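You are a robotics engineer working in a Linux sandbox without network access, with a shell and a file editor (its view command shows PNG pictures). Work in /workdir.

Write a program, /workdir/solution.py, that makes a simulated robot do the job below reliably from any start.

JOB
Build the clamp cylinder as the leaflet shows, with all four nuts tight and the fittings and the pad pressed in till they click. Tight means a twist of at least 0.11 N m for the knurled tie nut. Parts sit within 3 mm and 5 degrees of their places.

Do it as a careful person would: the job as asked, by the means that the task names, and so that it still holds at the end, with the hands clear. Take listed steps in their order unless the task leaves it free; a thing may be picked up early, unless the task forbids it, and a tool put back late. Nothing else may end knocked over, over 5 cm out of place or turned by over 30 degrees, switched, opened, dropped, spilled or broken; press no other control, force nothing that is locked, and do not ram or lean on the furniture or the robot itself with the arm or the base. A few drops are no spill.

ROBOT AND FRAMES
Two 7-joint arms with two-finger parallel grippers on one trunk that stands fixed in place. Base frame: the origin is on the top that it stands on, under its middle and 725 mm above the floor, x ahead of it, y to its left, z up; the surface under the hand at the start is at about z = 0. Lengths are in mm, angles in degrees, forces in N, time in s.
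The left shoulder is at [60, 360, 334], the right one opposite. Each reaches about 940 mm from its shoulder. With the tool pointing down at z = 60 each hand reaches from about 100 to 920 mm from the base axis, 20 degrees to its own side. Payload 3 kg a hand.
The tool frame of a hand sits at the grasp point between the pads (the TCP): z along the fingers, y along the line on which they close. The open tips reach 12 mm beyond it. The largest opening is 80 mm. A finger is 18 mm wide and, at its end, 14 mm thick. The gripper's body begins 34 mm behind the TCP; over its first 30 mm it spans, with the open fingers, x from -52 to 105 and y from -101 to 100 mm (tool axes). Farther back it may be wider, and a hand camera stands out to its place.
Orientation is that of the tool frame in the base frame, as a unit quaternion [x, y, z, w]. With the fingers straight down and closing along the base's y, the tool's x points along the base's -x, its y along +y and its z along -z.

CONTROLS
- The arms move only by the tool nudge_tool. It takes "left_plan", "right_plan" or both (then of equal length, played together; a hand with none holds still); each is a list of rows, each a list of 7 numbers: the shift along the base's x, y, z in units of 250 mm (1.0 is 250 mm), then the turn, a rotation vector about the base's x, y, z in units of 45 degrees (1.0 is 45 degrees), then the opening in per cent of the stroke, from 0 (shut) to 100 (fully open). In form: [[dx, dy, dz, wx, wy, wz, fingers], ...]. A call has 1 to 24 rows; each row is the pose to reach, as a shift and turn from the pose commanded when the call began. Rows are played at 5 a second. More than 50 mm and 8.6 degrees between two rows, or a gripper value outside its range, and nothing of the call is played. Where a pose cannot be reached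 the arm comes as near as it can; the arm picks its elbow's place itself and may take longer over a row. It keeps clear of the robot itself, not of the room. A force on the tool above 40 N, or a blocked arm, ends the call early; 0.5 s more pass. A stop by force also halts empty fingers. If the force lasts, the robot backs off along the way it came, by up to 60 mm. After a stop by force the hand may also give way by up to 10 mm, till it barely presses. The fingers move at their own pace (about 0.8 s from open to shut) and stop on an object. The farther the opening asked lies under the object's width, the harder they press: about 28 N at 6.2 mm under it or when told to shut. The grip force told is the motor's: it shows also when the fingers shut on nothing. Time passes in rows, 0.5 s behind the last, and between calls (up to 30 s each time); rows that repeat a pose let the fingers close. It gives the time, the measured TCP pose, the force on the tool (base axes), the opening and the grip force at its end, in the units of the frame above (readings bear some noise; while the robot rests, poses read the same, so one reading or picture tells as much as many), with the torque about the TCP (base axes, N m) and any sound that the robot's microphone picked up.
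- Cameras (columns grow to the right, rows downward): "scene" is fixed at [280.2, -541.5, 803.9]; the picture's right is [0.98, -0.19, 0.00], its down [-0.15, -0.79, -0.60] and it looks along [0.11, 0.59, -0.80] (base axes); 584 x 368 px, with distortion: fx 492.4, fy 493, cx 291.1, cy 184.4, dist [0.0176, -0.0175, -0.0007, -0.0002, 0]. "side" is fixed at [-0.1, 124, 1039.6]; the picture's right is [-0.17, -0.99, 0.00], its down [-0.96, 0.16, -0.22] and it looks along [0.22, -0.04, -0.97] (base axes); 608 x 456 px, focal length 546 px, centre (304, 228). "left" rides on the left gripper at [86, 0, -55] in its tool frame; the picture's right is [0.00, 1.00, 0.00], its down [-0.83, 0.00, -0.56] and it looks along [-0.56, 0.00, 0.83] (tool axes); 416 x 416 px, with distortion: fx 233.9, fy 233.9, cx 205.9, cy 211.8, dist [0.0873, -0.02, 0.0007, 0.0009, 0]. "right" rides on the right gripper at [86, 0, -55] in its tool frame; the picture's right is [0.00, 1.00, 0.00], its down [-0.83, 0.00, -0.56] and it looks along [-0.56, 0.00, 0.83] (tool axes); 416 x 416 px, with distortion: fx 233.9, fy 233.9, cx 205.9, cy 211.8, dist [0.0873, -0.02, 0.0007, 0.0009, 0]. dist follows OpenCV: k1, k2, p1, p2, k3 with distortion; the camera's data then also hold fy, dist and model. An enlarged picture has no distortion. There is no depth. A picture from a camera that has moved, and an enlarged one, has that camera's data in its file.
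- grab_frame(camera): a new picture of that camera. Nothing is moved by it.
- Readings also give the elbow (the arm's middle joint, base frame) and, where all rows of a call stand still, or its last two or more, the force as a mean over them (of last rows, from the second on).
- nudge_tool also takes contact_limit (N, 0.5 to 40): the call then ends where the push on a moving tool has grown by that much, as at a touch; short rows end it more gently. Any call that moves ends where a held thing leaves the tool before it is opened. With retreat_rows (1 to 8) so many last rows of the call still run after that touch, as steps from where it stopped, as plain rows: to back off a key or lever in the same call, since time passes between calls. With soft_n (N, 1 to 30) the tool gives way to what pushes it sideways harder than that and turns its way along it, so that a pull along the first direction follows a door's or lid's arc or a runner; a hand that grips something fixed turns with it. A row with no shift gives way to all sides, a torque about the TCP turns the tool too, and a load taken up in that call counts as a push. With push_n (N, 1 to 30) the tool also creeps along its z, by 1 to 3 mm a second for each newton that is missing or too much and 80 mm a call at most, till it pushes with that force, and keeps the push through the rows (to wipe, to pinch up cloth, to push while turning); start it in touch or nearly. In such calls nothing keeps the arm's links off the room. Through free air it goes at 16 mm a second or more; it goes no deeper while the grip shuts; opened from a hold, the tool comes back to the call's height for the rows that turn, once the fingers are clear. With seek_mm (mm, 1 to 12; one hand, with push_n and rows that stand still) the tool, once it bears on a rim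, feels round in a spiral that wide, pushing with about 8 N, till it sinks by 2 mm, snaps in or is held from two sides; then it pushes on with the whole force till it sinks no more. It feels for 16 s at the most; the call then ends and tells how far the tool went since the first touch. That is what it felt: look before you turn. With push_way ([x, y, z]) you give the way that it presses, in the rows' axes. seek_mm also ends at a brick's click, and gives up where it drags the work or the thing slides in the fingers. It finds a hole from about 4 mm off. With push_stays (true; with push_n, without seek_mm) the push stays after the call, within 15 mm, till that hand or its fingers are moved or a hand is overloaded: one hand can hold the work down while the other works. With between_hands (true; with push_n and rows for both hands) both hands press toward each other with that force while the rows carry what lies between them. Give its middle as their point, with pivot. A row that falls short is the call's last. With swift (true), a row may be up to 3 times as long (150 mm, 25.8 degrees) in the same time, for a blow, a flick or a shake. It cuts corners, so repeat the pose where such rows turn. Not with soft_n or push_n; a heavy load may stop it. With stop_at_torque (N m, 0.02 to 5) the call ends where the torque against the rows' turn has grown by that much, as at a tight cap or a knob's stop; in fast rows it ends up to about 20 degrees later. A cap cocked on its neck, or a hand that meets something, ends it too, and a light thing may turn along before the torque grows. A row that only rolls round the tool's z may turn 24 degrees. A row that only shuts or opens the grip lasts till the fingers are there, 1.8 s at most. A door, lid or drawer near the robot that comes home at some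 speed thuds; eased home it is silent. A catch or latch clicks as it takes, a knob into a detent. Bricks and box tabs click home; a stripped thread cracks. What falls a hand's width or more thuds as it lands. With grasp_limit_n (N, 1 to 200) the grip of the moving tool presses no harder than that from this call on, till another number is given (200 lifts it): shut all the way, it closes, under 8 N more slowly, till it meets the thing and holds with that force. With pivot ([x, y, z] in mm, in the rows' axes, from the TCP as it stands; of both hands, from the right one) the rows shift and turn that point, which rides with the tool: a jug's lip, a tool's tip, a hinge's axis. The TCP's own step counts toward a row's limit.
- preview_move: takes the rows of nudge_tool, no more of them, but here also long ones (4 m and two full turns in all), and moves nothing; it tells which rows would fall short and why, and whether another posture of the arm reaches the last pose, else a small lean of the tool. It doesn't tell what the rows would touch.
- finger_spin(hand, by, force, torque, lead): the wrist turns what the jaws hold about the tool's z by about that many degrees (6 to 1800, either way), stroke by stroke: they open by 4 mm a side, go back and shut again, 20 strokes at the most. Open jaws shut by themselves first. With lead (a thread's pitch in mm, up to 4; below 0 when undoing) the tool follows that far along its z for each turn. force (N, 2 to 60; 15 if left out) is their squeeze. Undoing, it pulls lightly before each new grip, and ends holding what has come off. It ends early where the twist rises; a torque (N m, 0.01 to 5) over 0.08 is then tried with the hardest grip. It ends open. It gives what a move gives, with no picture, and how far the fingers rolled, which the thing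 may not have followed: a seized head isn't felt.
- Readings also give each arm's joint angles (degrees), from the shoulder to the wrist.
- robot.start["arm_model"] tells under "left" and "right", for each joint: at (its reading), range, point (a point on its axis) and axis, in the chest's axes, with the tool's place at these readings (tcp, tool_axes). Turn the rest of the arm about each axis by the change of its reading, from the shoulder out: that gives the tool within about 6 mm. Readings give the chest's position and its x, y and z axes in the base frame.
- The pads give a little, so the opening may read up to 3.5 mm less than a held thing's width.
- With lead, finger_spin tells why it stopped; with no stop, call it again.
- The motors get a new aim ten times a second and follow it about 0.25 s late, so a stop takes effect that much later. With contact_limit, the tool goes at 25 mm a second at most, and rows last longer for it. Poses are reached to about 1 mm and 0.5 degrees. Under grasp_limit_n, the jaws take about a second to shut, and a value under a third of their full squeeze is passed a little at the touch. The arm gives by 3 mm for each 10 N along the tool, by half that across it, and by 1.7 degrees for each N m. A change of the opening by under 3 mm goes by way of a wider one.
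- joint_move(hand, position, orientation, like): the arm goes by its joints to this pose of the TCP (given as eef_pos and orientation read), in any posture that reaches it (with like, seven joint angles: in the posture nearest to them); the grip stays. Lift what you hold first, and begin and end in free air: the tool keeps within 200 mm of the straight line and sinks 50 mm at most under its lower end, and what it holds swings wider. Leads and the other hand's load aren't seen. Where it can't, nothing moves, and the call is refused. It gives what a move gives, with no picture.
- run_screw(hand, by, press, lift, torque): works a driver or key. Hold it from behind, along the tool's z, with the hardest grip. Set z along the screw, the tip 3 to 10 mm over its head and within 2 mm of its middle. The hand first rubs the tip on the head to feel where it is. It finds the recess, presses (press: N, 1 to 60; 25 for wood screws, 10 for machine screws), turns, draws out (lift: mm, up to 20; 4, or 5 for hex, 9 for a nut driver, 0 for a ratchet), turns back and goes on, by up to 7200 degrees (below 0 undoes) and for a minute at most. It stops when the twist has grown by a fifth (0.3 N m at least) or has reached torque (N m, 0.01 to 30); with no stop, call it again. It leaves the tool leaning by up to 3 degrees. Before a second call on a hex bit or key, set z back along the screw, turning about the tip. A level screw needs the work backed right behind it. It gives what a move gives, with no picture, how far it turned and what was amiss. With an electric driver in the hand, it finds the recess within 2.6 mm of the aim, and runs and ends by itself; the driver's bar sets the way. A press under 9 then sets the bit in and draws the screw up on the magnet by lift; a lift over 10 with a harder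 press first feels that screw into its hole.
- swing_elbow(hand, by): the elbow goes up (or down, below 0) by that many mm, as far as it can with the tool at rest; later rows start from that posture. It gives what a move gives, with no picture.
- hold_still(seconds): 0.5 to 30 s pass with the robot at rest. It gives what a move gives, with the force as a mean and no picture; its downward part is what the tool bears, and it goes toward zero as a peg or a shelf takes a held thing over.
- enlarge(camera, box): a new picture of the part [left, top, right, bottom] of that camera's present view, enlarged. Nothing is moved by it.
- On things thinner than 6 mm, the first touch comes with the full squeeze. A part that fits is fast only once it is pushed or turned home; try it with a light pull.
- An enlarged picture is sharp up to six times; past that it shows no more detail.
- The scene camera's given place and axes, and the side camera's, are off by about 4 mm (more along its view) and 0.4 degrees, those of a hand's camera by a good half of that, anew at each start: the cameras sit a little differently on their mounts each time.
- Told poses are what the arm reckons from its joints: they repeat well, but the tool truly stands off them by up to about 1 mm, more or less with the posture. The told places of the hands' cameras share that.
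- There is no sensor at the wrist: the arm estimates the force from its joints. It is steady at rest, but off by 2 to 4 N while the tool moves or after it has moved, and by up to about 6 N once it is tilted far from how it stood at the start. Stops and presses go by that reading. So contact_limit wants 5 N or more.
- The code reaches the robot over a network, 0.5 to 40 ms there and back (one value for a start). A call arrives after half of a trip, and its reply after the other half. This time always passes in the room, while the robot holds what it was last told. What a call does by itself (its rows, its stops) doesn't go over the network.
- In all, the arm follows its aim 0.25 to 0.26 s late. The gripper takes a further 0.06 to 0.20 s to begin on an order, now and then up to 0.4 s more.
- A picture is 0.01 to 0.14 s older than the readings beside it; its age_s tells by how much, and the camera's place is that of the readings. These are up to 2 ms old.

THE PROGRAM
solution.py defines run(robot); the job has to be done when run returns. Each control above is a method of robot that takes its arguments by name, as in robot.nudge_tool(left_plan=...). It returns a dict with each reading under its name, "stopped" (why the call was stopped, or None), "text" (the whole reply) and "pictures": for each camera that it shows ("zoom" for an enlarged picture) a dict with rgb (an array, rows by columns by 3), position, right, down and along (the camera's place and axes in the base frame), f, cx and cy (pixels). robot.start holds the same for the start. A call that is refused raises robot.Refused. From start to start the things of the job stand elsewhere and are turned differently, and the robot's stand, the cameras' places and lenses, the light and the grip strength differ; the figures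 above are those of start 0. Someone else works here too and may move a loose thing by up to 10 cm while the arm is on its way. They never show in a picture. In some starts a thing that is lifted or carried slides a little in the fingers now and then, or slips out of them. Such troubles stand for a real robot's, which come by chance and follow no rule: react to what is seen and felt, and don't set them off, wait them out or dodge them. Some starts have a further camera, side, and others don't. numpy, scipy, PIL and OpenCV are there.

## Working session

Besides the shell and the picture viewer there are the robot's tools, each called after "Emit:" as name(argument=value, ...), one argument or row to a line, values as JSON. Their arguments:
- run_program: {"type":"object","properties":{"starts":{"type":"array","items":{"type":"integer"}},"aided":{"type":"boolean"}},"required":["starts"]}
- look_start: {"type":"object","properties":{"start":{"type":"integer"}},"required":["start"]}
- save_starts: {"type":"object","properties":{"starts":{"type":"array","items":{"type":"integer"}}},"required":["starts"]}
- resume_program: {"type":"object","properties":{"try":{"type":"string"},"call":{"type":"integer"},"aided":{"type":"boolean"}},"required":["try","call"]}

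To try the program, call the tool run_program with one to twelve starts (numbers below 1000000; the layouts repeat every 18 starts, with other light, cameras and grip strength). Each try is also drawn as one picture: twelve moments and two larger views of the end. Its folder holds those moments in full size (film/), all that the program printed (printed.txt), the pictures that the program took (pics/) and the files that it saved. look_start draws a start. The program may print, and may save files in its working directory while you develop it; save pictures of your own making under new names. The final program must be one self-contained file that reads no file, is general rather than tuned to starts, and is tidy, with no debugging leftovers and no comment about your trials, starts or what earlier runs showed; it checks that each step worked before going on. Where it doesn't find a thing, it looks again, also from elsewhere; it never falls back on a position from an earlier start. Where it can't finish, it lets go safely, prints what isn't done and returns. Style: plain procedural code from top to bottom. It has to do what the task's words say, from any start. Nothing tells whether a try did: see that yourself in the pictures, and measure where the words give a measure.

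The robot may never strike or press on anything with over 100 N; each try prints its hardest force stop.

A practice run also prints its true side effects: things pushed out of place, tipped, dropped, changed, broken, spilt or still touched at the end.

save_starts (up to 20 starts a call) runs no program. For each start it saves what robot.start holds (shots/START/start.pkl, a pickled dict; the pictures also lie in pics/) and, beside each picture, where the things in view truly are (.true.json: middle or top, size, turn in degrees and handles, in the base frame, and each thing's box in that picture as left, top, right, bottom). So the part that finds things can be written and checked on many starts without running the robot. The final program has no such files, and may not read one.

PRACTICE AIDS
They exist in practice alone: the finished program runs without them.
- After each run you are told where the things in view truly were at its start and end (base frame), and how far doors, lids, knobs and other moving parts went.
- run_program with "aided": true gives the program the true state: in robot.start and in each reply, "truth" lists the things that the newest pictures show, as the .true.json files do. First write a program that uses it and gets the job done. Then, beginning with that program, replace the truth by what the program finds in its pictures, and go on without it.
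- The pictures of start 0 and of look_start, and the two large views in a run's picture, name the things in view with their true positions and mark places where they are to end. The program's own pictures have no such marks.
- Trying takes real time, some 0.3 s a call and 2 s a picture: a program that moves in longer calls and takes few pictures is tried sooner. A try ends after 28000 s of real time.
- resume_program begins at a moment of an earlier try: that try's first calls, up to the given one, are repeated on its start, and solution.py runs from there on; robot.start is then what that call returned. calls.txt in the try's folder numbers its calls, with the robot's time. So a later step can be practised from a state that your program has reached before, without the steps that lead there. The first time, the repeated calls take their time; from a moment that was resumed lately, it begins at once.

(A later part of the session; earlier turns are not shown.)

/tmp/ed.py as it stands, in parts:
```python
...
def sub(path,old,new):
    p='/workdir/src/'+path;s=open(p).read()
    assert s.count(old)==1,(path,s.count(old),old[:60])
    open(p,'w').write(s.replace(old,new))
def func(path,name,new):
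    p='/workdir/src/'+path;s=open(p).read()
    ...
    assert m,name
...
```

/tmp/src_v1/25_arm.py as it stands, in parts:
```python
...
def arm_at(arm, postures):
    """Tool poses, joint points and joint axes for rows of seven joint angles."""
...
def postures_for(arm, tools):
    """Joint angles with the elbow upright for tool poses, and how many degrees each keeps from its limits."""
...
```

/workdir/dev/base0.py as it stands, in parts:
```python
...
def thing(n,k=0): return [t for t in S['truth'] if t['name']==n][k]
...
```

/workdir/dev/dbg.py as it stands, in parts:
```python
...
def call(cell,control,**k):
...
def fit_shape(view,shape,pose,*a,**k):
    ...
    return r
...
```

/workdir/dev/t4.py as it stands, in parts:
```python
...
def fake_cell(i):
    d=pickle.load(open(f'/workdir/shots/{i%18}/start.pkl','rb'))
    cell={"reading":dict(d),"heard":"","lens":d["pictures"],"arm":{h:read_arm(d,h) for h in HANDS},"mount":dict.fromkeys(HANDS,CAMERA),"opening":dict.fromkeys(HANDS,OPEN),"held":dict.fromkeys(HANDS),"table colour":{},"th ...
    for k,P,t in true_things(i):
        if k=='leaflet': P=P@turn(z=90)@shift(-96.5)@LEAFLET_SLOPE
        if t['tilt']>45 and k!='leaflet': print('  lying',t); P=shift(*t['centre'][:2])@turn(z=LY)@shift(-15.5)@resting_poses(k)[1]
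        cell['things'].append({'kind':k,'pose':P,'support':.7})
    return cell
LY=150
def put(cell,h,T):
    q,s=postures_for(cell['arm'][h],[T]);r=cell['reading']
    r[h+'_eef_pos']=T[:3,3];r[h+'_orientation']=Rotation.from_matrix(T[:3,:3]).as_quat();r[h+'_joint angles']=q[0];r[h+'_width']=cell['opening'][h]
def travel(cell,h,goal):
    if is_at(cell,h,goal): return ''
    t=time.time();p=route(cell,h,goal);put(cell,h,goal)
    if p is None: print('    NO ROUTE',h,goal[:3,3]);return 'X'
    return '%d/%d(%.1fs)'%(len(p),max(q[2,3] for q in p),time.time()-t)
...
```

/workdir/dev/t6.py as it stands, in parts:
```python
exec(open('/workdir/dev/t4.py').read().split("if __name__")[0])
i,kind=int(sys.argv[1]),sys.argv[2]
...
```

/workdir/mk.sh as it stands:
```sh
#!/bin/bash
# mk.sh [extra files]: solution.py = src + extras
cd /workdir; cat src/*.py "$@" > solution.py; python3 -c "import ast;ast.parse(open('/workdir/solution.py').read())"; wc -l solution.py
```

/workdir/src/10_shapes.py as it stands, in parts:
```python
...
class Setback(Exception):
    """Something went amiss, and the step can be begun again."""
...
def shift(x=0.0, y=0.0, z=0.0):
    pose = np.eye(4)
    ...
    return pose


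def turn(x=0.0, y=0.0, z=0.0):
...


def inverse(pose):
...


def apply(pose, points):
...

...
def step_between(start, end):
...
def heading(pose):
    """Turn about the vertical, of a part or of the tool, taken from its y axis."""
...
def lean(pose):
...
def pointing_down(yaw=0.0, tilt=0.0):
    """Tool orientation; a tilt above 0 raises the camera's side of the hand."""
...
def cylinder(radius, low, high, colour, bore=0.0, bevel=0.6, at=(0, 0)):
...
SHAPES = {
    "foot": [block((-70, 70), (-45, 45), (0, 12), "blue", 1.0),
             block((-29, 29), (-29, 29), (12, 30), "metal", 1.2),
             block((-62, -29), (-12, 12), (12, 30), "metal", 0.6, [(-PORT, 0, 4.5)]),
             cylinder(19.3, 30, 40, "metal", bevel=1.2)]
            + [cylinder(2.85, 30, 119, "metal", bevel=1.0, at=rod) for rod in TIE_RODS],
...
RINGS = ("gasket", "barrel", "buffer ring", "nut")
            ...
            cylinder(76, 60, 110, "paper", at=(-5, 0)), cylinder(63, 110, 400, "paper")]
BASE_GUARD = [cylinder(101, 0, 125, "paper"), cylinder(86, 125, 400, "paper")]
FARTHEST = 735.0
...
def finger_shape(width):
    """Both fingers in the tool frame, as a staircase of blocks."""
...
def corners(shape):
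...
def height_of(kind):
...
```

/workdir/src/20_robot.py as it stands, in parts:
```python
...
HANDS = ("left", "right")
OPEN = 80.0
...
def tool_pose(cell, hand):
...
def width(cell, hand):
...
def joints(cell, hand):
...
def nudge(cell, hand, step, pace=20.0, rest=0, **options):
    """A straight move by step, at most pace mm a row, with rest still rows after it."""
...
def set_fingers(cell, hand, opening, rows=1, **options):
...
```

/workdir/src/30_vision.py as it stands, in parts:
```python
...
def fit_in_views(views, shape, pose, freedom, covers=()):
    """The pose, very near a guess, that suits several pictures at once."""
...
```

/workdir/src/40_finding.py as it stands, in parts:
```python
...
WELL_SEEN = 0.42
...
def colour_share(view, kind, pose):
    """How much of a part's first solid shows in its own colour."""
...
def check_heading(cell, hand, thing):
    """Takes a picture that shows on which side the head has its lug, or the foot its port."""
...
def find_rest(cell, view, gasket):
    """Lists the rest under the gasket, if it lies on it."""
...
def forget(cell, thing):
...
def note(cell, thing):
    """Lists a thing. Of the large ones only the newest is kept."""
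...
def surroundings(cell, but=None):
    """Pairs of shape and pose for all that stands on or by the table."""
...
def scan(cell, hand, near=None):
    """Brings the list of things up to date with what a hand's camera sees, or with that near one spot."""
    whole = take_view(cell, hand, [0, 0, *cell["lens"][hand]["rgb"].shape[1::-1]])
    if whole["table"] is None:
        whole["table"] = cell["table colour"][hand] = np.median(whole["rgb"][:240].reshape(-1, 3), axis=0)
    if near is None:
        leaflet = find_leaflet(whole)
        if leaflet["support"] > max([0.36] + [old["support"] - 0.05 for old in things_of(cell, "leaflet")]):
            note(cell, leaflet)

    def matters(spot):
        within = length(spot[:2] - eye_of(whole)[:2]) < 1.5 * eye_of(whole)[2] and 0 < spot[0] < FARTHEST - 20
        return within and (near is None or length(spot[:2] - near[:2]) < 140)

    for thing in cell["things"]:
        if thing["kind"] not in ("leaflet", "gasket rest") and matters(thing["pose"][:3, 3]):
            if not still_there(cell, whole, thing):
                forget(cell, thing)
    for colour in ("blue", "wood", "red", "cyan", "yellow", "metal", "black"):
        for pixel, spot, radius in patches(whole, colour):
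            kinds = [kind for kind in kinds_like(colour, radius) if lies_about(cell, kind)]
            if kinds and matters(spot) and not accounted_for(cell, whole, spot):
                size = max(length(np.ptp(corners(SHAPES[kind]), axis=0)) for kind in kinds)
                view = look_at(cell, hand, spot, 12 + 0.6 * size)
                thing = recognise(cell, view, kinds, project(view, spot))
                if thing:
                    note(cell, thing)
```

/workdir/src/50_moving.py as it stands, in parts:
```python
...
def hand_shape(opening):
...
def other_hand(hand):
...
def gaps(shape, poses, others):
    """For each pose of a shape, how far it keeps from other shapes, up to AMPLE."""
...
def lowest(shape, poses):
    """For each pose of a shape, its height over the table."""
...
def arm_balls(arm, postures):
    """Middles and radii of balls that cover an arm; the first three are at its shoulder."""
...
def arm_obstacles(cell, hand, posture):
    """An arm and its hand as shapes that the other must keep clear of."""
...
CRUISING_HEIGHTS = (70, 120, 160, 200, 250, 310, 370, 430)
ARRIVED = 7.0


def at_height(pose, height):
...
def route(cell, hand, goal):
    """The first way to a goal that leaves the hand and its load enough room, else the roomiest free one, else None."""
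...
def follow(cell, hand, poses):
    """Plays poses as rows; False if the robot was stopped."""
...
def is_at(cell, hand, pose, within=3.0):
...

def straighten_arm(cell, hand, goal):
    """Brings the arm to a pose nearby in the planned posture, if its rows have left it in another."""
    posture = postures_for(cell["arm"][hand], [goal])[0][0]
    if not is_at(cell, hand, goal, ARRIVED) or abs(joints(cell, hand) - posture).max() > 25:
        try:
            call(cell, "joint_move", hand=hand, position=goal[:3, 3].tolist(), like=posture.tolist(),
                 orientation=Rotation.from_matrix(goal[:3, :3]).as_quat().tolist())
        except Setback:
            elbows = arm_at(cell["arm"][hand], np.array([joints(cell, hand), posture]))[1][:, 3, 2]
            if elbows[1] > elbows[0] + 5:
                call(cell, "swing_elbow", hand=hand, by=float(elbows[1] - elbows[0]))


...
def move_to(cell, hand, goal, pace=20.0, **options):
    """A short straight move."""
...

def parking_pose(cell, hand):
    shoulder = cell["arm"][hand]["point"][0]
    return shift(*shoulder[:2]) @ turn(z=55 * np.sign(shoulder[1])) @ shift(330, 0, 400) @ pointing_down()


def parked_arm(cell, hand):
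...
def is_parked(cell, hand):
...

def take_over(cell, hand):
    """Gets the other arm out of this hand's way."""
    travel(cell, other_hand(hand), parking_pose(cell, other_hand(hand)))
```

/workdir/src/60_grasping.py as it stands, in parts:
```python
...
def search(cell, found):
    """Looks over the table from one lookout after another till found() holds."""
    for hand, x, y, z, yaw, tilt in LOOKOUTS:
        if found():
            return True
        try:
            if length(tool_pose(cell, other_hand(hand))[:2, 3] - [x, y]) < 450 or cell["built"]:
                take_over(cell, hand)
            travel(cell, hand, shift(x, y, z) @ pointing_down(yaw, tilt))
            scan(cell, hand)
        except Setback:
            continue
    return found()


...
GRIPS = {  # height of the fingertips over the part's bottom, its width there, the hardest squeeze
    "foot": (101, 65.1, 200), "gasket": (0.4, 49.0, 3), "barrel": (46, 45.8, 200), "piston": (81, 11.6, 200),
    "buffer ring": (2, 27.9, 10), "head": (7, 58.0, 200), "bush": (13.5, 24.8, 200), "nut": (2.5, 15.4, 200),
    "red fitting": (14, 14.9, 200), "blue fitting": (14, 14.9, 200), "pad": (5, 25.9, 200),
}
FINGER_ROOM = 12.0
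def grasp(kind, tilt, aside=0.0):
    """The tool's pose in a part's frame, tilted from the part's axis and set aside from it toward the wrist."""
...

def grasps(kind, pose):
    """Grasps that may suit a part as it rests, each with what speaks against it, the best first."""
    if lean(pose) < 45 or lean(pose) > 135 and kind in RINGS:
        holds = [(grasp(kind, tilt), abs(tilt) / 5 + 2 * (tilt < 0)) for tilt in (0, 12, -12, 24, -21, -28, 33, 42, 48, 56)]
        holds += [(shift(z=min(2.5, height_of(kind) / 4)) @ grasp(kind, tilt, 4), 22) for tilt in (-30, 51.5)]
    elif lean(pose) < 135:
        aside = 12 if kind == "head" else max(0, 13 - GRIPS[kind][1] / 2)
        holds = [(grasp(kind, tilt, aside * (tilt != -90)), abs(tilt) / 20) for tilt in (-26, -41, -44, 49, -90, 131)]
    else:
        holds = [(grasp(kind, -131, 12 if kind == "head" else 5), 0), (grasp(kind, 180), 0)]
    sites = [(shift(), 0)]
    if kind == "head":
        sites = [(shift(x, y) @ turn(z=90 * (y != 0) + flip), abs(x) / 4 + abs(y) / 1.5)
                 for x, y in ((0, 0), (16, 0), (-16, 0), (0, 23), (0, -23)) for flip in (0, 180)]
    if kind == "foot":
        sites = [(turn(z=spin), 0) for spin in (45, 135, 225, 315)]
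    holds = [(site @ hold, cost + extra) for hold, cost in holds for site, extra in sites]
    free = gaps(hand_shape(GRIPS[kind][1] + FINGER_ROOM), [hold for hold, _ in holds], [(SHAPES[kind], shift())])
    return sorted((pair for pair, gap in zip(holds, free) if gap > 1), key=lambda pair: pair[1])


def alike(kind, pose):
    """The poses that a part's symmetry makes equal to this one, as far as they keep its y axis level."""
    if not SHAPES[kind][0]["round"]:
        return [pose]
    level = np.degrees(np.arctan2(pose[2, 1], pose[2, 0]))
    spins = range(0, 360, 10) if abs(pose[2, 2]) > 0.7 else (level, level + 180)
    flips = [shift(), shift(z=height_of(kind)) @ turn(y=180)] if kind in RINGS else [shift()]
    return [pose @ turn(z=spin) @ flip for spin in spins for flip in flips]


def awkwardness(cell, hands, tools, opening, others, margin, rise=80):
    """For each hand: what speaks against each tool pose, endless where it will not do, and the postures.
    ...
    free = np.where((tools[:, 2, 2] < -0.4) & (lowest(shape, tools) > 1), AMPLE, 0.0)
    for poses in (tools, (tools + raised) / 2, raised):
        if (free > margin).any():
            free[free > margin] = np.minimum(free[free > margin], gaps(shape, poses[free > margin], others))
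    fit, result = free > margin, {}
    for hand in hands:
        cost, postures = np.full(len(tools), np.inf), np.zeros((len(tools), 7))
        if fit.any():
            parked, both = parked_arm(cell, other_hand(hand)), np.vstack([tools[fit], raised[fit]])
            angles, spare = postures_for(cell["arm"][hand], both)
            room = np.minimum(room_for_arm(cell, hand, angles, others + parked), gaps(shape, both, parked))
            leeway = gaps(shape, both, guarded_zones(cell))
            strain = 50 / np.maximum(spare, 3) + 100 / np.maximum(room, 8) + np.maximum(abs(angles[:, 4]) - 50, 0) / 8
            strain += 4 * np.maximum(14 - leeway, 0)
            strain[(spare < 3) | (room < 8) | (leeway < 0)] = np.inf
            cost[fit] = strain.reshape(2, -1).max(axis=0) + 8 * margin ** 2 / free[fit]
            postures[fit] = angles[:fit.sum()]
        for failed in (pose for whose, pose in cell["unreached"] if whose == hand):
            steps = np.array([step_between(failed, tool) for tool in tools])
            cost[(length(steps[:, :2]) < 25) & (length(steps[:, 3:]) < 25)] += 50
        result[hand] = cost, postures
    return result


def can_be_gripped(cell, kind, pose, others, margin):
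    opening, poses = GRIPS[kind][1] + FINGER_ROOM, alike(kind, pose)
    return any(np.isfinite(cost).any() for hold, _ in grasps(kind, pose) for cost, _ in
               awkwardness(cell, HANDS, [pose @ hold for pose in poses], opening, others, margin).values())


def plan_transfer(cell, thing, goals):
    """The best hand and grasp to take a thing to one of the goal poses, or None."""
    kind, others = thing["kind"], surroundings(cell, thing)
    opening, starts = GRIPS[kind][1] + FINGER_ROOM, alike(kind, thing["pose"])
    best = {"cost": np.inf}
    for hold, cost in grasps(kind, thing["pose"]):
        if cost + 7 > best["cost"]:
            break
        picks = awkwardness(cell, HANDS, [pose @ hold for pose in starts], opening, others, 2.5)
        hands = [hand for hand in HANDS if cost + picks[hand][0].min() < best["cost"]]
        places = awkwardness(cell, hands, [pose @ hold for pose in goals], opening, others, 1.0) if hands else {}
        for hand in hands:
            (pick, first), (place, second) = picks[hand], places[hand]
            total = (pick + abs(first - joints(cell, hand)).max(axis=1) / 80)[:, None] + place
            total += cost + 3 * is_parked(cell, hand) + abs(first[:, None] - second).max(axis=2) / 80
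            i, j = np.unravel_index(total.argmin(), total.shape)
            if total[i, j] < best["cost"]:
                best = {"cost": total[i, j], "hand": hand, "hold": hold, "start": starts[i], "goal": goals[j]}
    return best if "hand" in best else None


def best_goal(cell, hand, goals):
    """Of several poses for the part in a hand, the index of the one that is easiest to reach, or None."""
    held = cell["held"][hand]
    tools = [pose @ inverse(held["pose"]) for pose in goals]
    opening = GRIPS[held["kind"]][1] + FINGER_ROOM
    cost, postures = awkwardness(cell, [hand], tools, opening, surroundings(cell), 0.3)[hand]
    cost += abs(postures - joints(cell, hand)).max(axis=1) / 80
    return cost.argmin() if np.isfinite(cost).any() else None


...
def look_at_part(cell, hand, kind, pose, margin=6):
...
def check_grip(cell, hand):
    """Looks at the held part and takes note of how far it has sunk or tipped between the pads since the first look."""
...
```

```bash
cd /workdir && cat > /tmp/e.py <<'E'
exec(open('/workdir/dev/ed.py').read())
sub('10_shapes.py','BASE_GUARD = [cylinder(101, 0, 125, "paper"), cylinder(86, 125, 400, "paper")]','BASE_GUARD = [cylinder(101, 0, 136, "paper"), cylinder(87, 136, 400, "paper")]')
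sub('40_finding.py','''                if thing:
                    note(cell, thing)
''','''                if thing:
                    check_heading(cell, hand, thing)
                    note(cell, thing)
                    if thing["kind"] == "gasket":
                        find_rest(cell, view, thing)
''')
# ---- moving
func('50_moving.py','straighten_arm','''
def straighten_arm(cell, hand, goal, posture=None):
    """Brings the arm to a pose nearby in a posture, by default that with the elbow upright, if it is in another."""
    posture = postures_for(cell["arm"][hand], [goal])[0][0] if posture is None else posture
    if not is_at(cell, hand, goal, ARRIVED) or abs(joints(cell, hand) - posture).max() > 25:
        try:
            call(cell, "joint_move", hand=hand, position=goal[:3, 3].tolist(), like=posture.tolist(),
                 orientation=Rotation.from_matrix(goal[:3, :3]).as_quat().tolist())
        except Setback:
            elbows = arm_at(cell["arm"][hand], np.array([joints(cell, hand), posture]))[1][:, 3, 2]
            if elbows[1] > elbows[0] + 5:
                call(cell, "swing_elbow", hand=hand, by=float(elbows[1] - elbows[0]))
''')
func('50_moving.py','travel','''
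def travel(cell, hand, goal, posture=None):
    """Takes a hand to a pose in free air."""
    if is_at(cell, hand, goal, ARRIVED):
        return
    if is_parked(cell, hand):
        straighten_arm(cell, hand, tool_pose(cell, hand))
    poses = route(cell, hand, goal)
    if poses and not follow(cell, hand, poses):
        raise Setback("the hand was stopped on its way")
    if poses and is_at(cell, hand, goal, 80):
        straighten_arm(cell, hand, goal, posture)
    if not is_at(cell, hand, goal, ARRIVED):
        cell["unreached"].append((hand, goal))
        raise Setback("the hand has no way to its goal")
''')
func('50_moving.py','parking_pose','''
def parking_pose(cell, hand):
    return arm_at(cell["arm"][hand], PARKED[None])[0][0]
''')
func('50_moving.py','parked_arm','')
func('50_moving.py','take_over','''
def take_over(cell, hand):
    """Gets the other arm out of this hand's way, with the narrow side of its shoulder toward the table."""
    travel(cell, other_hand(hand), parking_pose(cell, other_hand(hand)), PARKED)
''')
sub('50_moving.py','ARRIVED = 7.0\n','ARRIVED = 7.0\nPARKED = np.array([35.0, -20, -69, 127, -21.5, 58, 12])\n')
sub('60_grasping.py','parked, both = parked_arm(cell, other_hand(hand)), np','parked, both = arm_obstacles(cell, other_hand(hand), PARKED), np')
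sub('60_grasping.py','''4 * np.maximum(14 - leeway, 0)
            strain[(spare < 3) | (room < 8) | (leeway < 0)] = np.inf''','''6 * np.maximum(6 - leeway, 0)
            strain[(spare < 3) | (room < 8) | (leeway < -2)] = np.inf''')
func('60_grasping.py','grasps','''
def grasps(kind, pose):
    """Grasps that may suit a part as it rests, each with what speaks against it, the best first."""
    (depth, thickness, _), height = GRIPS[kind], height_of(kind)
    if lean(pose) < 45 or lean(pose) > 135 and kind in RINGS:
        holds = [(grasp(kind, tilt), abs(tilt) / 5 + 2 * (tilt < 0)) for tilt in (0, 12, -12, 24, -21, -28, 33, 42, 48, 56)]
        holds += [(shift(z=min(2.5, height / 4)) @ grasp(kind, tilt, 4 + aside), 20 + aside)
                  for tilt in (-30, 51.5) for aside in (0, thickness / 7)]
        if kind == "gasket" and pose[2, 3] > 6:
            holds = [(shift(z=rise) @ hold, cost + extra) for hold, cost in holds for rise, extra in ((-3, 0), (0.6, 30))]
    elif lean(pose) < 135:
        aside = 12 if kind == "head" else max(0, 13 - thickness / 2)
        holds = [(shift(z=rise) @ grasp(kind, tilt, aside * (tilt != -90)), abs(tilt) / 20 + rise)
                 for tilt in (-26, -41, -44, 49, -90, 131) for rise in (0, 0.42 * (height - depth))]
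        if kind != "head" and height + FINGER_ROOM < OPEN:
            holds += [(shift(max(0, 14 - thickness / 2), aside, height / 2) @ turn(y=-90) @ turn(z=spin), 25 + abs(aside))
                      for aside in (0, 5, -5) for spin in (90, -90)]
    else:
        holds = [(grasp(kind, -131, 12 if kind == "head" else 5), 0), (grasp(kind, 180), 0)]
    sites = [(shift(), 0)]
    if kind == "head":
        sites = [(shift(x, y) @ turn(z=90 * (y != 0) + flip), abs(x) / 4 + abs(y) / 1.5)
                 for x, y in ((0, 0), (16, 0), (-16, 0), (0, 23), (0, -23)) for flip in (0, 180)]
    if kind == "foot":
        sites = [(turn(z=spin), 0) for spin in (45, 135, 225, 315)]
    holds = [(site @ hold, cost + extra) for hold, cost in holds for site, extra in sites]
    return sorted(((hold, cost) for hold, cost in holds
                   if gaps(hand_shape(span(kind, hold) + FINGER_ROOM), [hold], [(SHAPES[kind], shift())])[0] > 1),
                  key=lambda pair: pair[1])
''')
sub('60_grasping.py','def grasps(kind, pose):','''def span(kind, hold):
    """How wide a part is between the fingers in a grasp."""
    return height_of(kind) if abs(hold[2, 1]) > 0.7 else GRIPS[kind][1]


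def grasps(kind, pose):''')
func('60_grasping.py','can_be_gripped','''
def can_be_gripped(cell, kind, pose, others, margin):
    poses = np.array(alike(kind, pose))
    return any(cost.min() < 40 for hold, _ in grasps(kind, pose) for cost, _ in
               awkwardness(cell, HANDS, poses @ hold, span(kind, hold) + FINGER_ROOM, others, margin).values())
''')
func('60_grasping.py','plan_transfer','''
def plan_transfer(cell, thing, goals):
    """The best hand and grasp to take a thing to one of the goal poses, or None."""
    kind, others = thing["kind"], surroundings(cell, thing)
    starts, goals = np.array(alike(kind, thing["pose"])), np.array(goals)
    best = {"cost": np.inf}
    for hold, cost in grasps(kind, thing["pose"]):
        if cost + 7 > best["cost"]:
            break
        opening = span(kind, hold) + FINGER_ROOM
        picks = awkwardness(cell, HANDS, starts @ hold, opening, others, 2.5)
        hands = [hand for hand in HANDS if cost + picks[hand][0].min() < best["cost"]]
        places = awkwardness(cell, hands, goals @ hold, opening, others, 1.0) if hands else {}
        for hand in hands:
            (pick, first), (place, second) = picks[hand], places[hand]
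            when_shut = gaps(finger_shape(span(kind, hold))[:2], starts @ hold, others)
            pick = pick + np.where(when_shut > 1, 12 / np.maximum(when_shut, 1), np.inf)
            total = (pick + abs(first - joints(cell, hand)).max(axis=1) / 80)[:, None] + place
            total += cost + 3 * is_parked(cell, hand) + abs(first[:, None] - second).max(axis=2) / 80
            i, j = np.unravel_index(total.argmin(), total.shape)
            if total[i, j] < best["cost"]:
                best = {"cost": total[i, j], "hand": hand, "hold": hold, "start": starts[i], "goal": goals[j]}
    return best if "hand" in best else None
''')
sub('60_grasping.py','''    opening = GRIPS[held["kind"]][1] + FINGER_ROOM
    cost, postures''','''    opening = span(held["kind"], inverse(held["pose"])) + FINGER_ROOM
    cost, postures''')
func('60_grasping.py','pick_up','''
def close_in(cell, thing, plan):
    """Brings open fingers round a part, looking at it on the way; returns the part's pose."""
    hand, hold, pose, kind = plan["hand"], plan["hold"], plan["start"], thing["kind"]
    take_over(cell, hand)
    cell["opening"][hand] = span(kind, hold) + FINGER_ROOM
    travel(cell, hand, shift(z=80) @ pose @ hold)
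    scan(cell, hand, pose[:3, 3])
    shape, others, views = SHAPES[kind], surroundings(cell, thing), []
    over = apply(pose, corners(shape))[:, 2].max() + 8 - lowest(finger_shape(0), [pose @ hold])[0]
    for height, reach in ((over, 12), (0, 5)):
        view = look_at_part(cell, hand, kind, pose, reach)
        pose, borne_out = fit_shape(view, shape, pose, reach, (20, 20, 0, 0, 0, 5), view["hand"] + others)
        views.append(view)
        pose = thing["pose"] = fit_in_views(views, shape, pose, (3, 3, 0, 0, 0, 3), others)
        if height:
            check_heading(cell, hand, thing)
        if borne_out < 0.8 * WELL_SEEN or colour_share(view, kind, pose) < 0.2:
            forget(cell, thing)
            raise Setback("the part is no longer where it was seen")
        if not np.allclose(pose, thing["pose"]):
            raise Setback("the part lies the other way round")
        if shape[0]["round"] and abs(pose[2, 2]) > 0.7:
            pose[:3, :3] = plan["start"][:3, :3]
        if gaps(hand_shape(cell["opening"][hand]), [pose @ hold], others)[0] < 0.5:
            raise Setback("something is in the hand's way")
        move_to(cell, hand, shift(z=height) @ pose @ hold, **({} if height else {"pace": 5, "contact_limit": 8}))
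        if not is_at(cell, hand, shift(z=height) @ pose @ hold, ARRIVED if height else 3):
            cell["unreached"].append((hand, pose @ hold))
            raise Setback("the fingers do not get to the part")
    return pose


def pick_up(cell, thing, plan):
    hand, kind = plan["hand"], thing["kind"]
    pose = close_in(cell, thing, plan)
    set_fingers(cell, hand, 0, 2, grasp_limit_n=GRIPS[kind][2])
    forget(cell, thing)
    if not -4 < width(cell, hand) - span(kind, plan["hold"]) < 1.2:
        cell["unreached"].append((hand, pose @ plan["hold"]))
        raise Setback("the fingers did not close on the part")
    gripped = inverse(tool_pose(cell, hand)) @ pose
    gripped[1, 3] -= apply(gripped, [0, 0, height_of(kind) / 2])[1]
    cell["held"][hand] = {"kind": kind, "pose": gripped, "width": width(cell, hand), "tries": 0}
    check_grip(cell, hand)
    if nudge(cell, hand, [0, 0, 30], 10)["stopped"]:
        raise Setback("the part did not come up with the hand")
''')
E
python3 /tmp/e.py; python3 - <<'E'
s=open('/workdir/dev/t4.py').read()
s=s.replace("        cell['things'].append({'kind':k,'pose':P,'support':.7})\n","        if k!='gasket rest': cell['things'].append({'kind':k,'pose':P,'support':.7})\n        if k=='gasket': cell['things'].append({'kind':'gasket rest','pose':shift(z=-12)@P@turn(z=90),'support':.7})\n")
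s=s.replace("LY=150","LY=144").replace("def put(cell,h,T):\n    q,s=postures_for(cell['arm'][h],[T]);","def put(cell,h,T,q0=None):\n    q,s=postures_for(cell['arm'][h],[T]);q=q if q0 is None else [q0];").replace("def travel(cell,h,goal):","def travel(cell,h,goal,q0=None):").replace("put(cell,h,goal)\n","put(cell,h,goal,q0)\n").replace("print('  lying',t); ","")
open('/workdir/dev/t4.py','w').write(s)
E
cat > /tmp/a.py <<'E'
exec(open('/workdir/dev/t4.py').read().split("if __name__")[0])
c=fake_cell(0)
for h in HANDS:
    T=parking_pose(c,h);print(T[:3,3],T[:3,2],heading(T));p=apply(T,corners(hand_shape(80)));print(p.min(0),p.max(0),postures_for(c['arm'][h],[T]))
E
python3 /tmp/a.py; (python3 dev/t4.py 0 1 2 3 4 5 6 7 8 > /tmp/o1 &  python3 dev/t4.py 9 10 11 12 13 14 15 16 17 > /tmp/o2; wait); cat /tmp/o1 /tmp/o2
```

```text
[468.   680.61 329.43] [ 0.06  0.03 -1.  ] 34.35253860991282
[361.35 581.49 316.27] [540.91 775.3  607.53] (array([[-38.36,  -6.67,   0.  , 127.79,   1.05,  54.85,  -4.58]]), array([46.21]))
[ 468.62 -680.15  329.53] [ 0.06 -0.03 -1.  ] -34.3051801628022
[ 361.92 -774.87  316.37] [ 541.46 -580.99  607.64] (array([[-38.36,  -6.67,   0.  , 127.78,   1.05,  54.85,  -4.58]]), array([46.22]))
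layout 0 [328. 106.]
    check 3s
    gask R-21 c39, barr R-21 c22, pist R12 c17, buff R12 c18, head L c20, bush L12 c21, nut L c18, (L0 46), nut R24 c21, (R0 46), nut R c13, (R0 46), nut R12 c19, (R0 46), red  R42 c35, blue R c17, pad R c14 28s
layout 1 [401. 284.]
    check 2s
    gask R c19, barr R c14, pist R c13, buff R-21 c21, head L42 c45, bush L c22, nut R c19, (R0 46), nut R c15, (R0 46), nut L c21, (L0 46), nut R c17, (R0 46), red  R42 c25, blue L12 c24, pad R c16 26s
layout 2 [316. 116.]
    check 2s
    red fitting [451.  84.] RELAY ('right', 15, array([310., -60.]))
    gask R c19, barr R c14, pist R24 c18, buff L48 c35, head L c21, bush R c20, nut R c14, (R0 46), nut R c16, (R0 46), nut R12 c18, (R0 46), nut R c17, (R0 46), red  R42 c27, blue R c14, pad R c13 24s
layout 3 [343. 153.]
    check 3s
    gask R c19, barr R c12, pist R24 c17, buff R c13, head R24 c20, bush R33 c24, nut R c14, (R0 46), nut R c12, (R0 46), nut L24 c22, (R0 46), nut R c19, (R0 46), red  L42 c27, blue R c17, pad R51 c36 25s
layout 4 [309. 385.]
    FOOT 0 [ 11. -45.   0.   0.   0. -25.] ('right', np.float64(14.692624619606), 0) 5
    check 5s
    gask R c21, barr R c13, pist R c18, buff L51 c49, head L33 c26, bush R c20, nut R c14, (R0 46), nut R42 c28, (R0 46), nut R33 c24, (R0 46), nut R c15, (R0 46), red  L51 c49, blue R c18, pad R24 c19 30s
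layout 5 [308. -37.]
    check 3s
    gask R c21, barr R c15, pist R24 c18, buff R c16, head L42 c55, bush L c17, nut L c14, (L0 46), nut L12 c21, (L0 46), nut L c14, (L0 40), nut L c16, (L0 46), red  L42 c26, blue L c15, pad L c15 28s
layout 6 [194.  62.]
    check 4s
    head [ 112.45 -205.82] RELAY ('left', 44, array([340.,  30.]))
    gask R c23, barr L33 c35, pist L12 c19, buff L24 c21, head R12 c21, bush R12 c24, nut R12 c16, (L0 46), nut R12 c19, (R0 40), nut R12 c17, (R6 46), nut L12 c20, (R0 46), red  L42 c24, blue R24 c23, pad R12 c15 39s
layout 7 [172. -22.]
    FOOT 0 [ 108. -118.    0.    0.    0.    0.] ('left', np.float64(17.253093073265315), 24) 7
    check 7s
    gask R12 c27, barr R12 c21, pist L c17, buff L c15, head L c15, bush L24 c24, nut L24 c19, (L0 46), nut L c14, (L0 46), nut L c14, (L0 46), nut L12 c18, (L0 46), red  L42 c30, blue L12 c18, pad R12 c23 33s
layout 8 [434. 230.]
    check 2s
    gask R c20, barr R c17, pist R c12, buff R c12, head R c16, bush L c22, nut L c14, (R0 46), nut L c16, (L0 46), nut L c15, (R0 46), nut L c15, (L0 46), red  L42 c27, blue L c16, pad L c15 25s
layout 9 [319.   8.]
    FOOT 1 [-19.  52.   0.   0.   0.   0.] ('right', np.float64(13.43877474636006), 0) 12
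    check 12s
    gask R c21, barr R c13, pist R c13, buff R24 c21, head L c21, bush L56 c30, nut R c18, (R0 46), nut R42 c25, (R0 46), nut L24 c23, (L0 46), nut L c17, (R0 46), red  L-44 c49, blue R c17, pad R12 c21 35s
layout 10 [218.  83.]
    FOOT 1 [ 42.  -3.   0.   0.   0. -50.] ('right', np.float64(13.683126053889971), 0) 15
    check 15s
    gask R c19, barr R c13, pist R c16, buff R c13, head R24 c32, bush L12 c24, nut R48 c34, (R0 46), nut L c19, (L0 46), nut L12 c20, (R0 46), nut R-12 c24, (R0 46), red  L42 c26, blue L24 c22, pad R c16 38s
layout 11 [327.  60.]
    check 3s
    gask R24 c25, barr R c13, pist R c13, buff R c14, head L c20, bush L42 c28, nut L33 c35, (R0 46), nut L c16, (L0 46), nut R c21, (R0 46), nut R24 c27, (R0 46), red  R42 c23, blue R24 c21, pad R c15 26s
layout 12 [151. -84.]
    FOOT 0 [ 189. -116.    0.    0.    0.    0.] ('left', np.float64(16.2266384553137), 12) 5
    check 5s
    gask L12 c25, barr L c13, pist L24 c19, buff R24 c22, head L12 c24, bush L c15, nut L c15, (L0 46), nut L c13, (L0 46), nut L c12, (L0 40), nut L c12, (L0 46), red  L42 c26, blue L c14, pad R12 c22 28s
layout 13 [270. -78.]
    check 3s
    gask L24 c28, barr L c13, pist R12 c21, buff R12 c17, head L c19, bush L c17, nut L c14, (L0 46), nut L c14, (L0 46), nut L c14, (L0 46), nut L c14, (L0 46), red  L42 c26, blue L c15, pad R12 c20 27s
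layout 14 [312. 285.]
    FOOT 13 [108.  -5.   0.   0.   0. -50.] ('right', np.float64(12.188023028577133), 0) 37
    check 37s
    gask R c25, barr L c22, pist R c16, buff R-30 c79, head R33 c49, bush R c18, nut R c14, (R0 46), nut R c17, (R0 40), nut R c14, (R0 46), nut R c14, (R0 46), red  R42 c35, blue R24 c20, pad L12 c22 65s
layout 15 [270. -10.]
    FOOT 0 [ 30. -10.   0.   0.   0.   0.] ('left', np.float64(14.18755791124974), 0) 13
    check 13s
    gask R c21, barr R c14, pist R c14, buff R c16, head L24 c38, bush L c16, nut L c19, (L0 46), nut L c15, (L0 46), nut L c15, (L0 46), nut L c14, (L0 46), red  L42 c28, blue L c18, pad R c18 38s
layout 16 [617.  10.]
    check 3s
    gask R-12 c25, barr R c12, pist R c13, buff R c12, head L c18, bush L c17, nut L c15, (L0 34), nut L c14, (L0 17), nut L c13, (L0 23), nut L c13, (R0 46), red  L42 c24, blue L c16, pad R c15 25s
layout 17 [377. 229.]
    check 3s
    gask L24 c28, barr R c17, pist R c12, buff L48 c33, head R c17, bush L48 c40, nut R c17, (R0 46), nut R c12, (R0 46), nut R c13, (R0 46), nut R33 c23, (R0 46), red  R42 c33, blue R c20, pad L12 c21 25s
```

```bash
cd /workdir && cat > /tmp/a.py <<'E'
exec(open('/workdir/dev/t4.py').read().split("if __name__")[0])
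from scipy.optimize import least_squares
c=fake_cell(0);arm=c['arm']['left']
G=shift(430,630,300)@pointing_down(15)
f=lambda x:step_between(arm_at(arm,np.r_[35,x][None])[0][0],G)
r=least_squares(f,[-20,-69,127,-21,58,12]);print(r.x,r.cost)
p=apply(G,corners(hand_shape(80)));print(p.min(0),p.max(0),arm_balls(arm,[np.r_[35,r.x]])[0])
E
python3 /tmp/a.py
```

```text
[-33.86 -65.71 136.25 -34.47  63.8    5.36] 5.026952100741418e-19
[319.99 526.75 288.  ] [487.56 733.25 575.  ] [[[ 19.73 302.66 334.1 ]
  [ 99.98 417.38 334.1 ]
  [ 20.79 433.2  474.79]
  [-18.27 506.38 615.48]
  [168.34 526.27 561.27]
  [343.23 615.17 507.06]
  [356.3  538.27 507.06]]]
```

```bash
cd /workdir && sed -i 's/^PARKED = .*/PARKED = np.array([35.0, -34, -66, 136, -34, 64, 5])/' src/50_moving.py && ./mk.sh dev/dbg.py
```

```text
1818 solution.py
```

Emit:
run_program(
  starts=[23,32,27,22],
)

```text
start 23: the program ran to its end; ended at 290 s after 204 calls; force stops 0; side effects: none; picture: runs/028_start23/film.png
truly, at the start (base frame, mm): cylinder foot middle [308.0, -37.0, 60.0], turned -129.0 degrees; barrel gasket middle [314.0, 160.0, 14.0], turned -62.0 degrees; cylinder barrel middle [302.0, 330.0, 30.0], turned -80.0 degrees; piston middle [131.0, 22.0, 50.0], turned -86.0 degrees; buffer ring middle [432.0, 313.0, 5.0], turned 153.0 degrees; cylinder head middle [59.0, -131.0, 10.0], turned 153.0 degrees; rod bush middle [581.0, -153.0, 11.0], turned -113.0 degrees; knurled tie nut middle [421.0, -91.0, 7.0], turned 105.0 degrees; knurled tie nut middle [436.0, -139.0, 7.0], turned -42.0 degrees; knurled tie nut middle [228.0, -187.0, 7.0], turned 175.0 degrees; knurled tie nut middle [162.0, -68.0, 7.0], turned 72.0 degrees; red air fitting middle [370.0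, -174.0, 16.0], turned -126.0 degrees; blue air fitting middle [241.0, -153.0, 16.0], turned -6.0 degrees; pressure pad middle [434.0, 227.0, 9.0], turned 161.0 degrees; cylinder leaflet middle [609.0, 214.0, 133.0], turned -88.0 degrees; fitting block middle [445.0, -250.0, 10.0], turned -90.0 degrees
truly, at the end (base frame, mm): cylinder foot middle [308.0, -37.0, 60.0], turned -129.0 degrees; barrel gasket middle [307.0, -37.0, 32.0], turned -41.0 degrees; cylinder barrel middle [308.0, -37.0, 64.0], turned -11.0 degrees; piston middle [309.0, -38.0, 90.0], turned -75.0 degrees; buffer ring middle [309.0, -38.0, 61.0], turned 174.0 degrees; cylinder head middle [59.0, -131.0, 10.0], turned 153.0 degrees; rod bush middle [581.0, -153.0, 11.0], turned -113.0 degrees; knurled tie nut middle [421.0, -91.0, 7.0], turned 105.0 degrees; knurled tie nut middle [436.0, -139.0, 7.0], turned -42.0 degrees; knurled tie nut middle [228.0, -187.0, 7.0], turned 175.0 degrees; knurled tie nut middle [162.0, -68.0, 7.0], turned 72.0 degrees; red air fitting middle [370.0, -174.0, 16.0], turned -126.0 degrees; blue air fitting middle [241.0, -153.0, 16.0], turned -6.0 degrees; pressure pad middle [434.0, 227.0, 9.0], turned 161.0 degrees
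                                                                                                                                                                                                                                                                                                                                                                                                                                                                                                                                                                                                                                                                                                                                                                                                                                                                                                                                                                                                                                                                                                                                                                                                                                                                                                                                                                                                                                                                                                                                                                                                                                                                                                                                                                                                                                                                                                                                                                                                                                                                                                                                                                          
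END t=290 real=504 built=4 ['84 barrel: the part is no longer where it was seen', '213 head: the fingers do not get to the part', '219 head: the hand has no way to its goal', '226 head: the fingers do not get to the part', '232 head: the hand has no way to its goal', '239 head: the fingers do not get to the part', '245 head: the hand has no way to its goal', '252 head: the fingers do not get to the part']

start 32: the program ran to its end; ended at 998 s after 638 calls; force stops 1, the hardest at 40 N; side effects: none; picture: runs/028_start32/film.png
truly, at the start (base frame, mm): cylinder foot middle [312.0, 285.0, 60.0], turned 3.0 degrees; barrel gasket middle [303.0, 394.0, 14.0], turned -121.0 degrees; cylinder barrel middle [380.0, 556.0, 30.0], turned -177.0 degrees; piston middle [318.0, 170.0, 50.0], turned 76.0 degrees; buffer ring middle [167.0, 315.0, 5.0], turned -43.0 degrees; cylinder head middle [99.0, 121.0, 10.0], turned 140.0 degrees; rod bush middle [459.0, 180.0, 11.0], turned 16.0 degrees; knurled tie nut middle [281.0, 85.0, 7.0], turned 76.0 degrees; knurled tie nut middle [490.0, -92.0, 7.0], turned 163.0 degrees; knurled tie nut middle [294.0, -85.0, 7.0], turned 80.0 degrees; knurled tie nut middle [290.0, 16.0, 7.0], turned -168.0 degrees; red air fitting middle [102.0, 199.0, 16.0], turned -162.0 degrees; blue air fitting middle [173.0, 234.0, 16.0], turned 129.0 degrees; pressure pad middle [400.0, 414.0, 9.0], turned -32.0 degrees; fitting block middle [445.0, 50.0, 10.0], turned -90.0 degrees; gasket rest middle [303.0, 394.0, 6.0], turned -121.0 degrees
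truly, at the end (base frame, mm): cylinder foot middle [381.0, 274.0, 60.0], turned -75.0 degrees; barrel gasket middle [380.0, 274.0, 32.0], turned -158.0 degrees; cylinder barrel middle [382.0, 274.0, 64.0], turned 158.0 degrees; piston middle [382.0, 274.0, 90.0], turned 80.0 degrees; buffer ring middle [382.0, 274.0, 61.0], turned -89.0 degrees; cylinder head middle [386.0, 258.0, 100.0], turned -75.0 degrees; rod bush middle [381.0, 274.0, 109.0], turned -144.0 degrees; knurled tie nut middle [366.0, 248.0, 117.0], turned 34.0 degrees; knurled tie nut middle [396.0, 300.0, 117.0], turned -154.0 degrees; knurled tie nut middle [355.0, 289.0, 117.0], turned 155.0 degrees; knurled tie nut middle [407.0, 259.0, 117.0], turned -180.0 degrees; blue air fitting middle [394.0, 226.0, 115.0], turned 145.0 degrees; pressure pad middle [382.0, 274.0, 139.0], turned -90.0 degrees; cylinder leaflet middle [623.0, 393.0, 133.0], turned -89.0 degrees; gasket rest middle [303.0, 394.0, 6.0], turned -121.0 degrees
                                                                                                                                                                                                                                                                                                                                                                                                                                                                                                                                                                                                                                                                                                                                                                                                                                                                                                                                                                                                                                                                                                                                                                                                                                                                                                                                                                                                                                    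                                                                                                                                                                                                                                                                                                                                                                                                                                                                                                                                                                                                                                                                                                                                                                                                                     
END t=998 real=2002 built=13 ['203 buffer ring: NOT SEEN SEATED', '327 head: the foot is no longer where it was seen', '356 head: the part cannot be set in with this grasp', '551 nut: the part is no longer where it was seen', '565 nut: the foot is no longer where it was seen', '914 red fitting: the hand was stopped on its way']

start 27: the program ran to its end; ended at 266 s after 126 calls; force stops 0; side effects: none; picture: runs/028_start27/film.png
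truly, at the start (base frame, mm): cylinder foot middle [319.0, 8.0, 60.0], turned 63.0 degrees; barrel gasket middle [252.0, 222.0, 14.0], turned -87.0 degrees; cylinder barrel middle [399.0, 145.0, 30.0], turned -128.0 degrees; piston middle [252.0, 305.0, 50.0], turned 34.0 degrees; buffer ring middle [145.0, -42.0, 5.0], turned -15.0 degrees; cylinder head middle [212.0, -141.0, 10.0], turned 98.0 degrees; rod bush middle [580.0, 40.0, 11.0], turned 62.0 degrees; knurled tie nut middle [458.0, 139.0, 7.0], turned 63.0 degrees; knurled tie nut middle [234.0, 117.0, 7.0], turned -170.0 degrees; knurled tie nut middle [222.0, -310.0, 7.0], turned 152.0 degrees; knurled tie nut middle [375.0, -170.0, 7.0], turned 112.0 degrees; red air fitting middle [405.0, -135.0, 8.0], turned -126.0 degrees; blue air fitting middle [422.0, 60.0, 16.0], turned 29.0 degrees; pressure pad middle [329.0, 162.0, 9.0], turned 24.0 degrees; cylinder leaflet middle [588.0, 289.0, 133.0], turned -88.0 degrees; fitting block middle [443.0, -129.0, 10.0], turned -91.0 degrees
truly, at the end (base frame, mm): cylinder foot middle [316.0, 18.0, 60.0], turned 63.0 degrees; barrel gasket middle [252.0, 222.0, 14.0], turned -87.0 degrees; cylinder barrel middle [399.0, 145.0, 30.0], turned -128.0 degrees; piston middle [252.0, 305.0, 50.0], turned 34.0 degrees; buffer ring middle [145.0, -42.0, 5.0], turned -15.0 degrees; cylinder head middle [212.0, -141.0, 10.0], turned 98.0 degrees; rod bush middle [580.0, 40.0, 11.0], turned 62.0 degrees; knurled tie nut middle [458.0, 139.0, 7.0], turned 63.0 degrees; knurled tie nut middle [234.0, 117.0, 7.0], turned -170.0 degrees; knurled tie nut middle [222.0, -310.0, 7.0], turned 152.0 degrees; knurled tie nut middle [375.0, -170.0, 7.0], turned 112.0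 degrees; red air fitting middle [405.0, -135.0, 8.0], turned -126.0 degrees; blue air fitting middle [422.0, 60.0, 16.0], turned 29.0 degrees; pressure pad middle [329.0, 162.0, 9.0], turned 24.0 degrees; cylinder leaflet middle [588.0, 289.0, 133.0], turned -88.0 degrees
                                                                                                                                                                                                                                                                                                                                                                                                                                                                                                                                                                                                                                                                                                                                                                                                                                                                                                                                                                                                                                                                                                                                                                                                                                                                                                                                                                                                                                                                                                                                                                                                                                                                                                                                                                                                                                                                                                                                                                                                                                                                                                                                                                                                              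                                        
END t=266 real=528 built=0 ['61 foot: the part lies the other way round', '79 foot: the part did not come up with the hand', '119 foot: the part did not come up with the hand', '166 foot: the part did not come up with the hand', '212 foot: the part did not come up with the hand', '258 foot: the part did not come up with the hand']

start 22: the program ran to its end; ended at 821 s after 546 calls; force stops 0; side effects: none; picture: runs/028_start22/film.png
truly, at the start (base frame, mm): cylinder foot middle [309.0, 385.0, 60.0], turned -27.0 degrees; barrel gasket middle [209.0, 171.0, 14.0], turned -100.0 degrees; cylinder barrel middle [315.0, 144.0, 30.0], turned 160.0 degrees; piston middle [256.0, -66.0, 50.0], turned -91.0 degrees; buffer ring middle [99.0, 240.0, 5.0], turned -178.0 degrees; cylinder head middle [333.0, -298.0, 10.0], turned -137.0 degrees; rod bush middle [521.0, -169.0, 11.0], turned -157.0 degrees; knurled tie nut middle [501.0, -117.0, 7.0], turned 62.0 degrees; knurled tie nut middle [342.0, -23.0, 7.0], turned 134.0 degrees; knurled tie nut middle [241.0, -254.0, 7.0], turned 13.0 degrees; knurled tie nut middle [270.0, -219.0, 7.0], turned -66.0 degrees; red air fitting middle [97.0, -29.0, 16.0], turned 149.0 degrees; blue air fitting middle [446.0, 61.0, 16.0], turned -14.0 degrees; pressure pad middle [166.0, 8.0, 9.0], turned -54.0 degrees; cylinder leaflet middle [573.0, 287.0, 133.0], turned -92.0 degrees; fitting block middle [395.0, -150.0, 10.0], turned -90.0 degrees
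truly, at the end (base frame, mm): cylinder foot middle [321.0, 343.0, 60.0], turned -77.0 degrees; barrel gasket middle [321.0, 343.0, 32.0], turned -69.0 degrees; cylinder barrel middle [320.0, 343.0, 64.0], turned 116.0 degrees; piston middle [320.0, 343.0, 90.0], turned 13.0 degrees; cylinder head middle [317.0, 359.0, 100.0], turned 102.0 degrees; rod bush middle [234.0, -122.0, 12.0], turned -28.0 degrees; knurled tie nut middle [501.0, -117.0, 7.0], turned 62.0 degrees; knurled tie nut middle [342.0, -23.0, 7.0], turned 134.0 degrees; knurled tie nut middle [241.0, -254.0, 7.0], turned 13.0 degrees; knurled tie nut middle [270.0, -219.0, 7.0], turned -66.0 degrees; blue air fitting middle [446.0, 61.0, 16.0], turned -14.0 degrees; pressure pad middle [166.0, 8.0, 9.0], turned -54.0 degrees; cylinder leaflet middle [573.0, 287.0, 133.0], turned -92.0 degrees
                                                                                                                                                                                                                                                                                                                                                                                                                                                                                                                                                                                                                                                                                                                                                                                                                                                                                                                                                                                                                                                                                                                                                                                                                                                                                                                                                                                                                                                                                                                                                                                  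                                                                                                                                                                                                                                                                                                                                                                                                                                                                                                                                                      
END t=821 real=1252 built=5 ['79 gasket: the hand was stopped on its way', '120 gasket: the part is no longer where it was seen', '161 gasket: the part is no longer where it was seen', '302 buffer ring: the hand was stopped on its way', '389 bush: the hand was stopped on its way', '469 bush: no grasp suits both the part and its seat', '501 bush: the part is no longer where it was seen', '534 bush: the part is no longer where it was seen']
```

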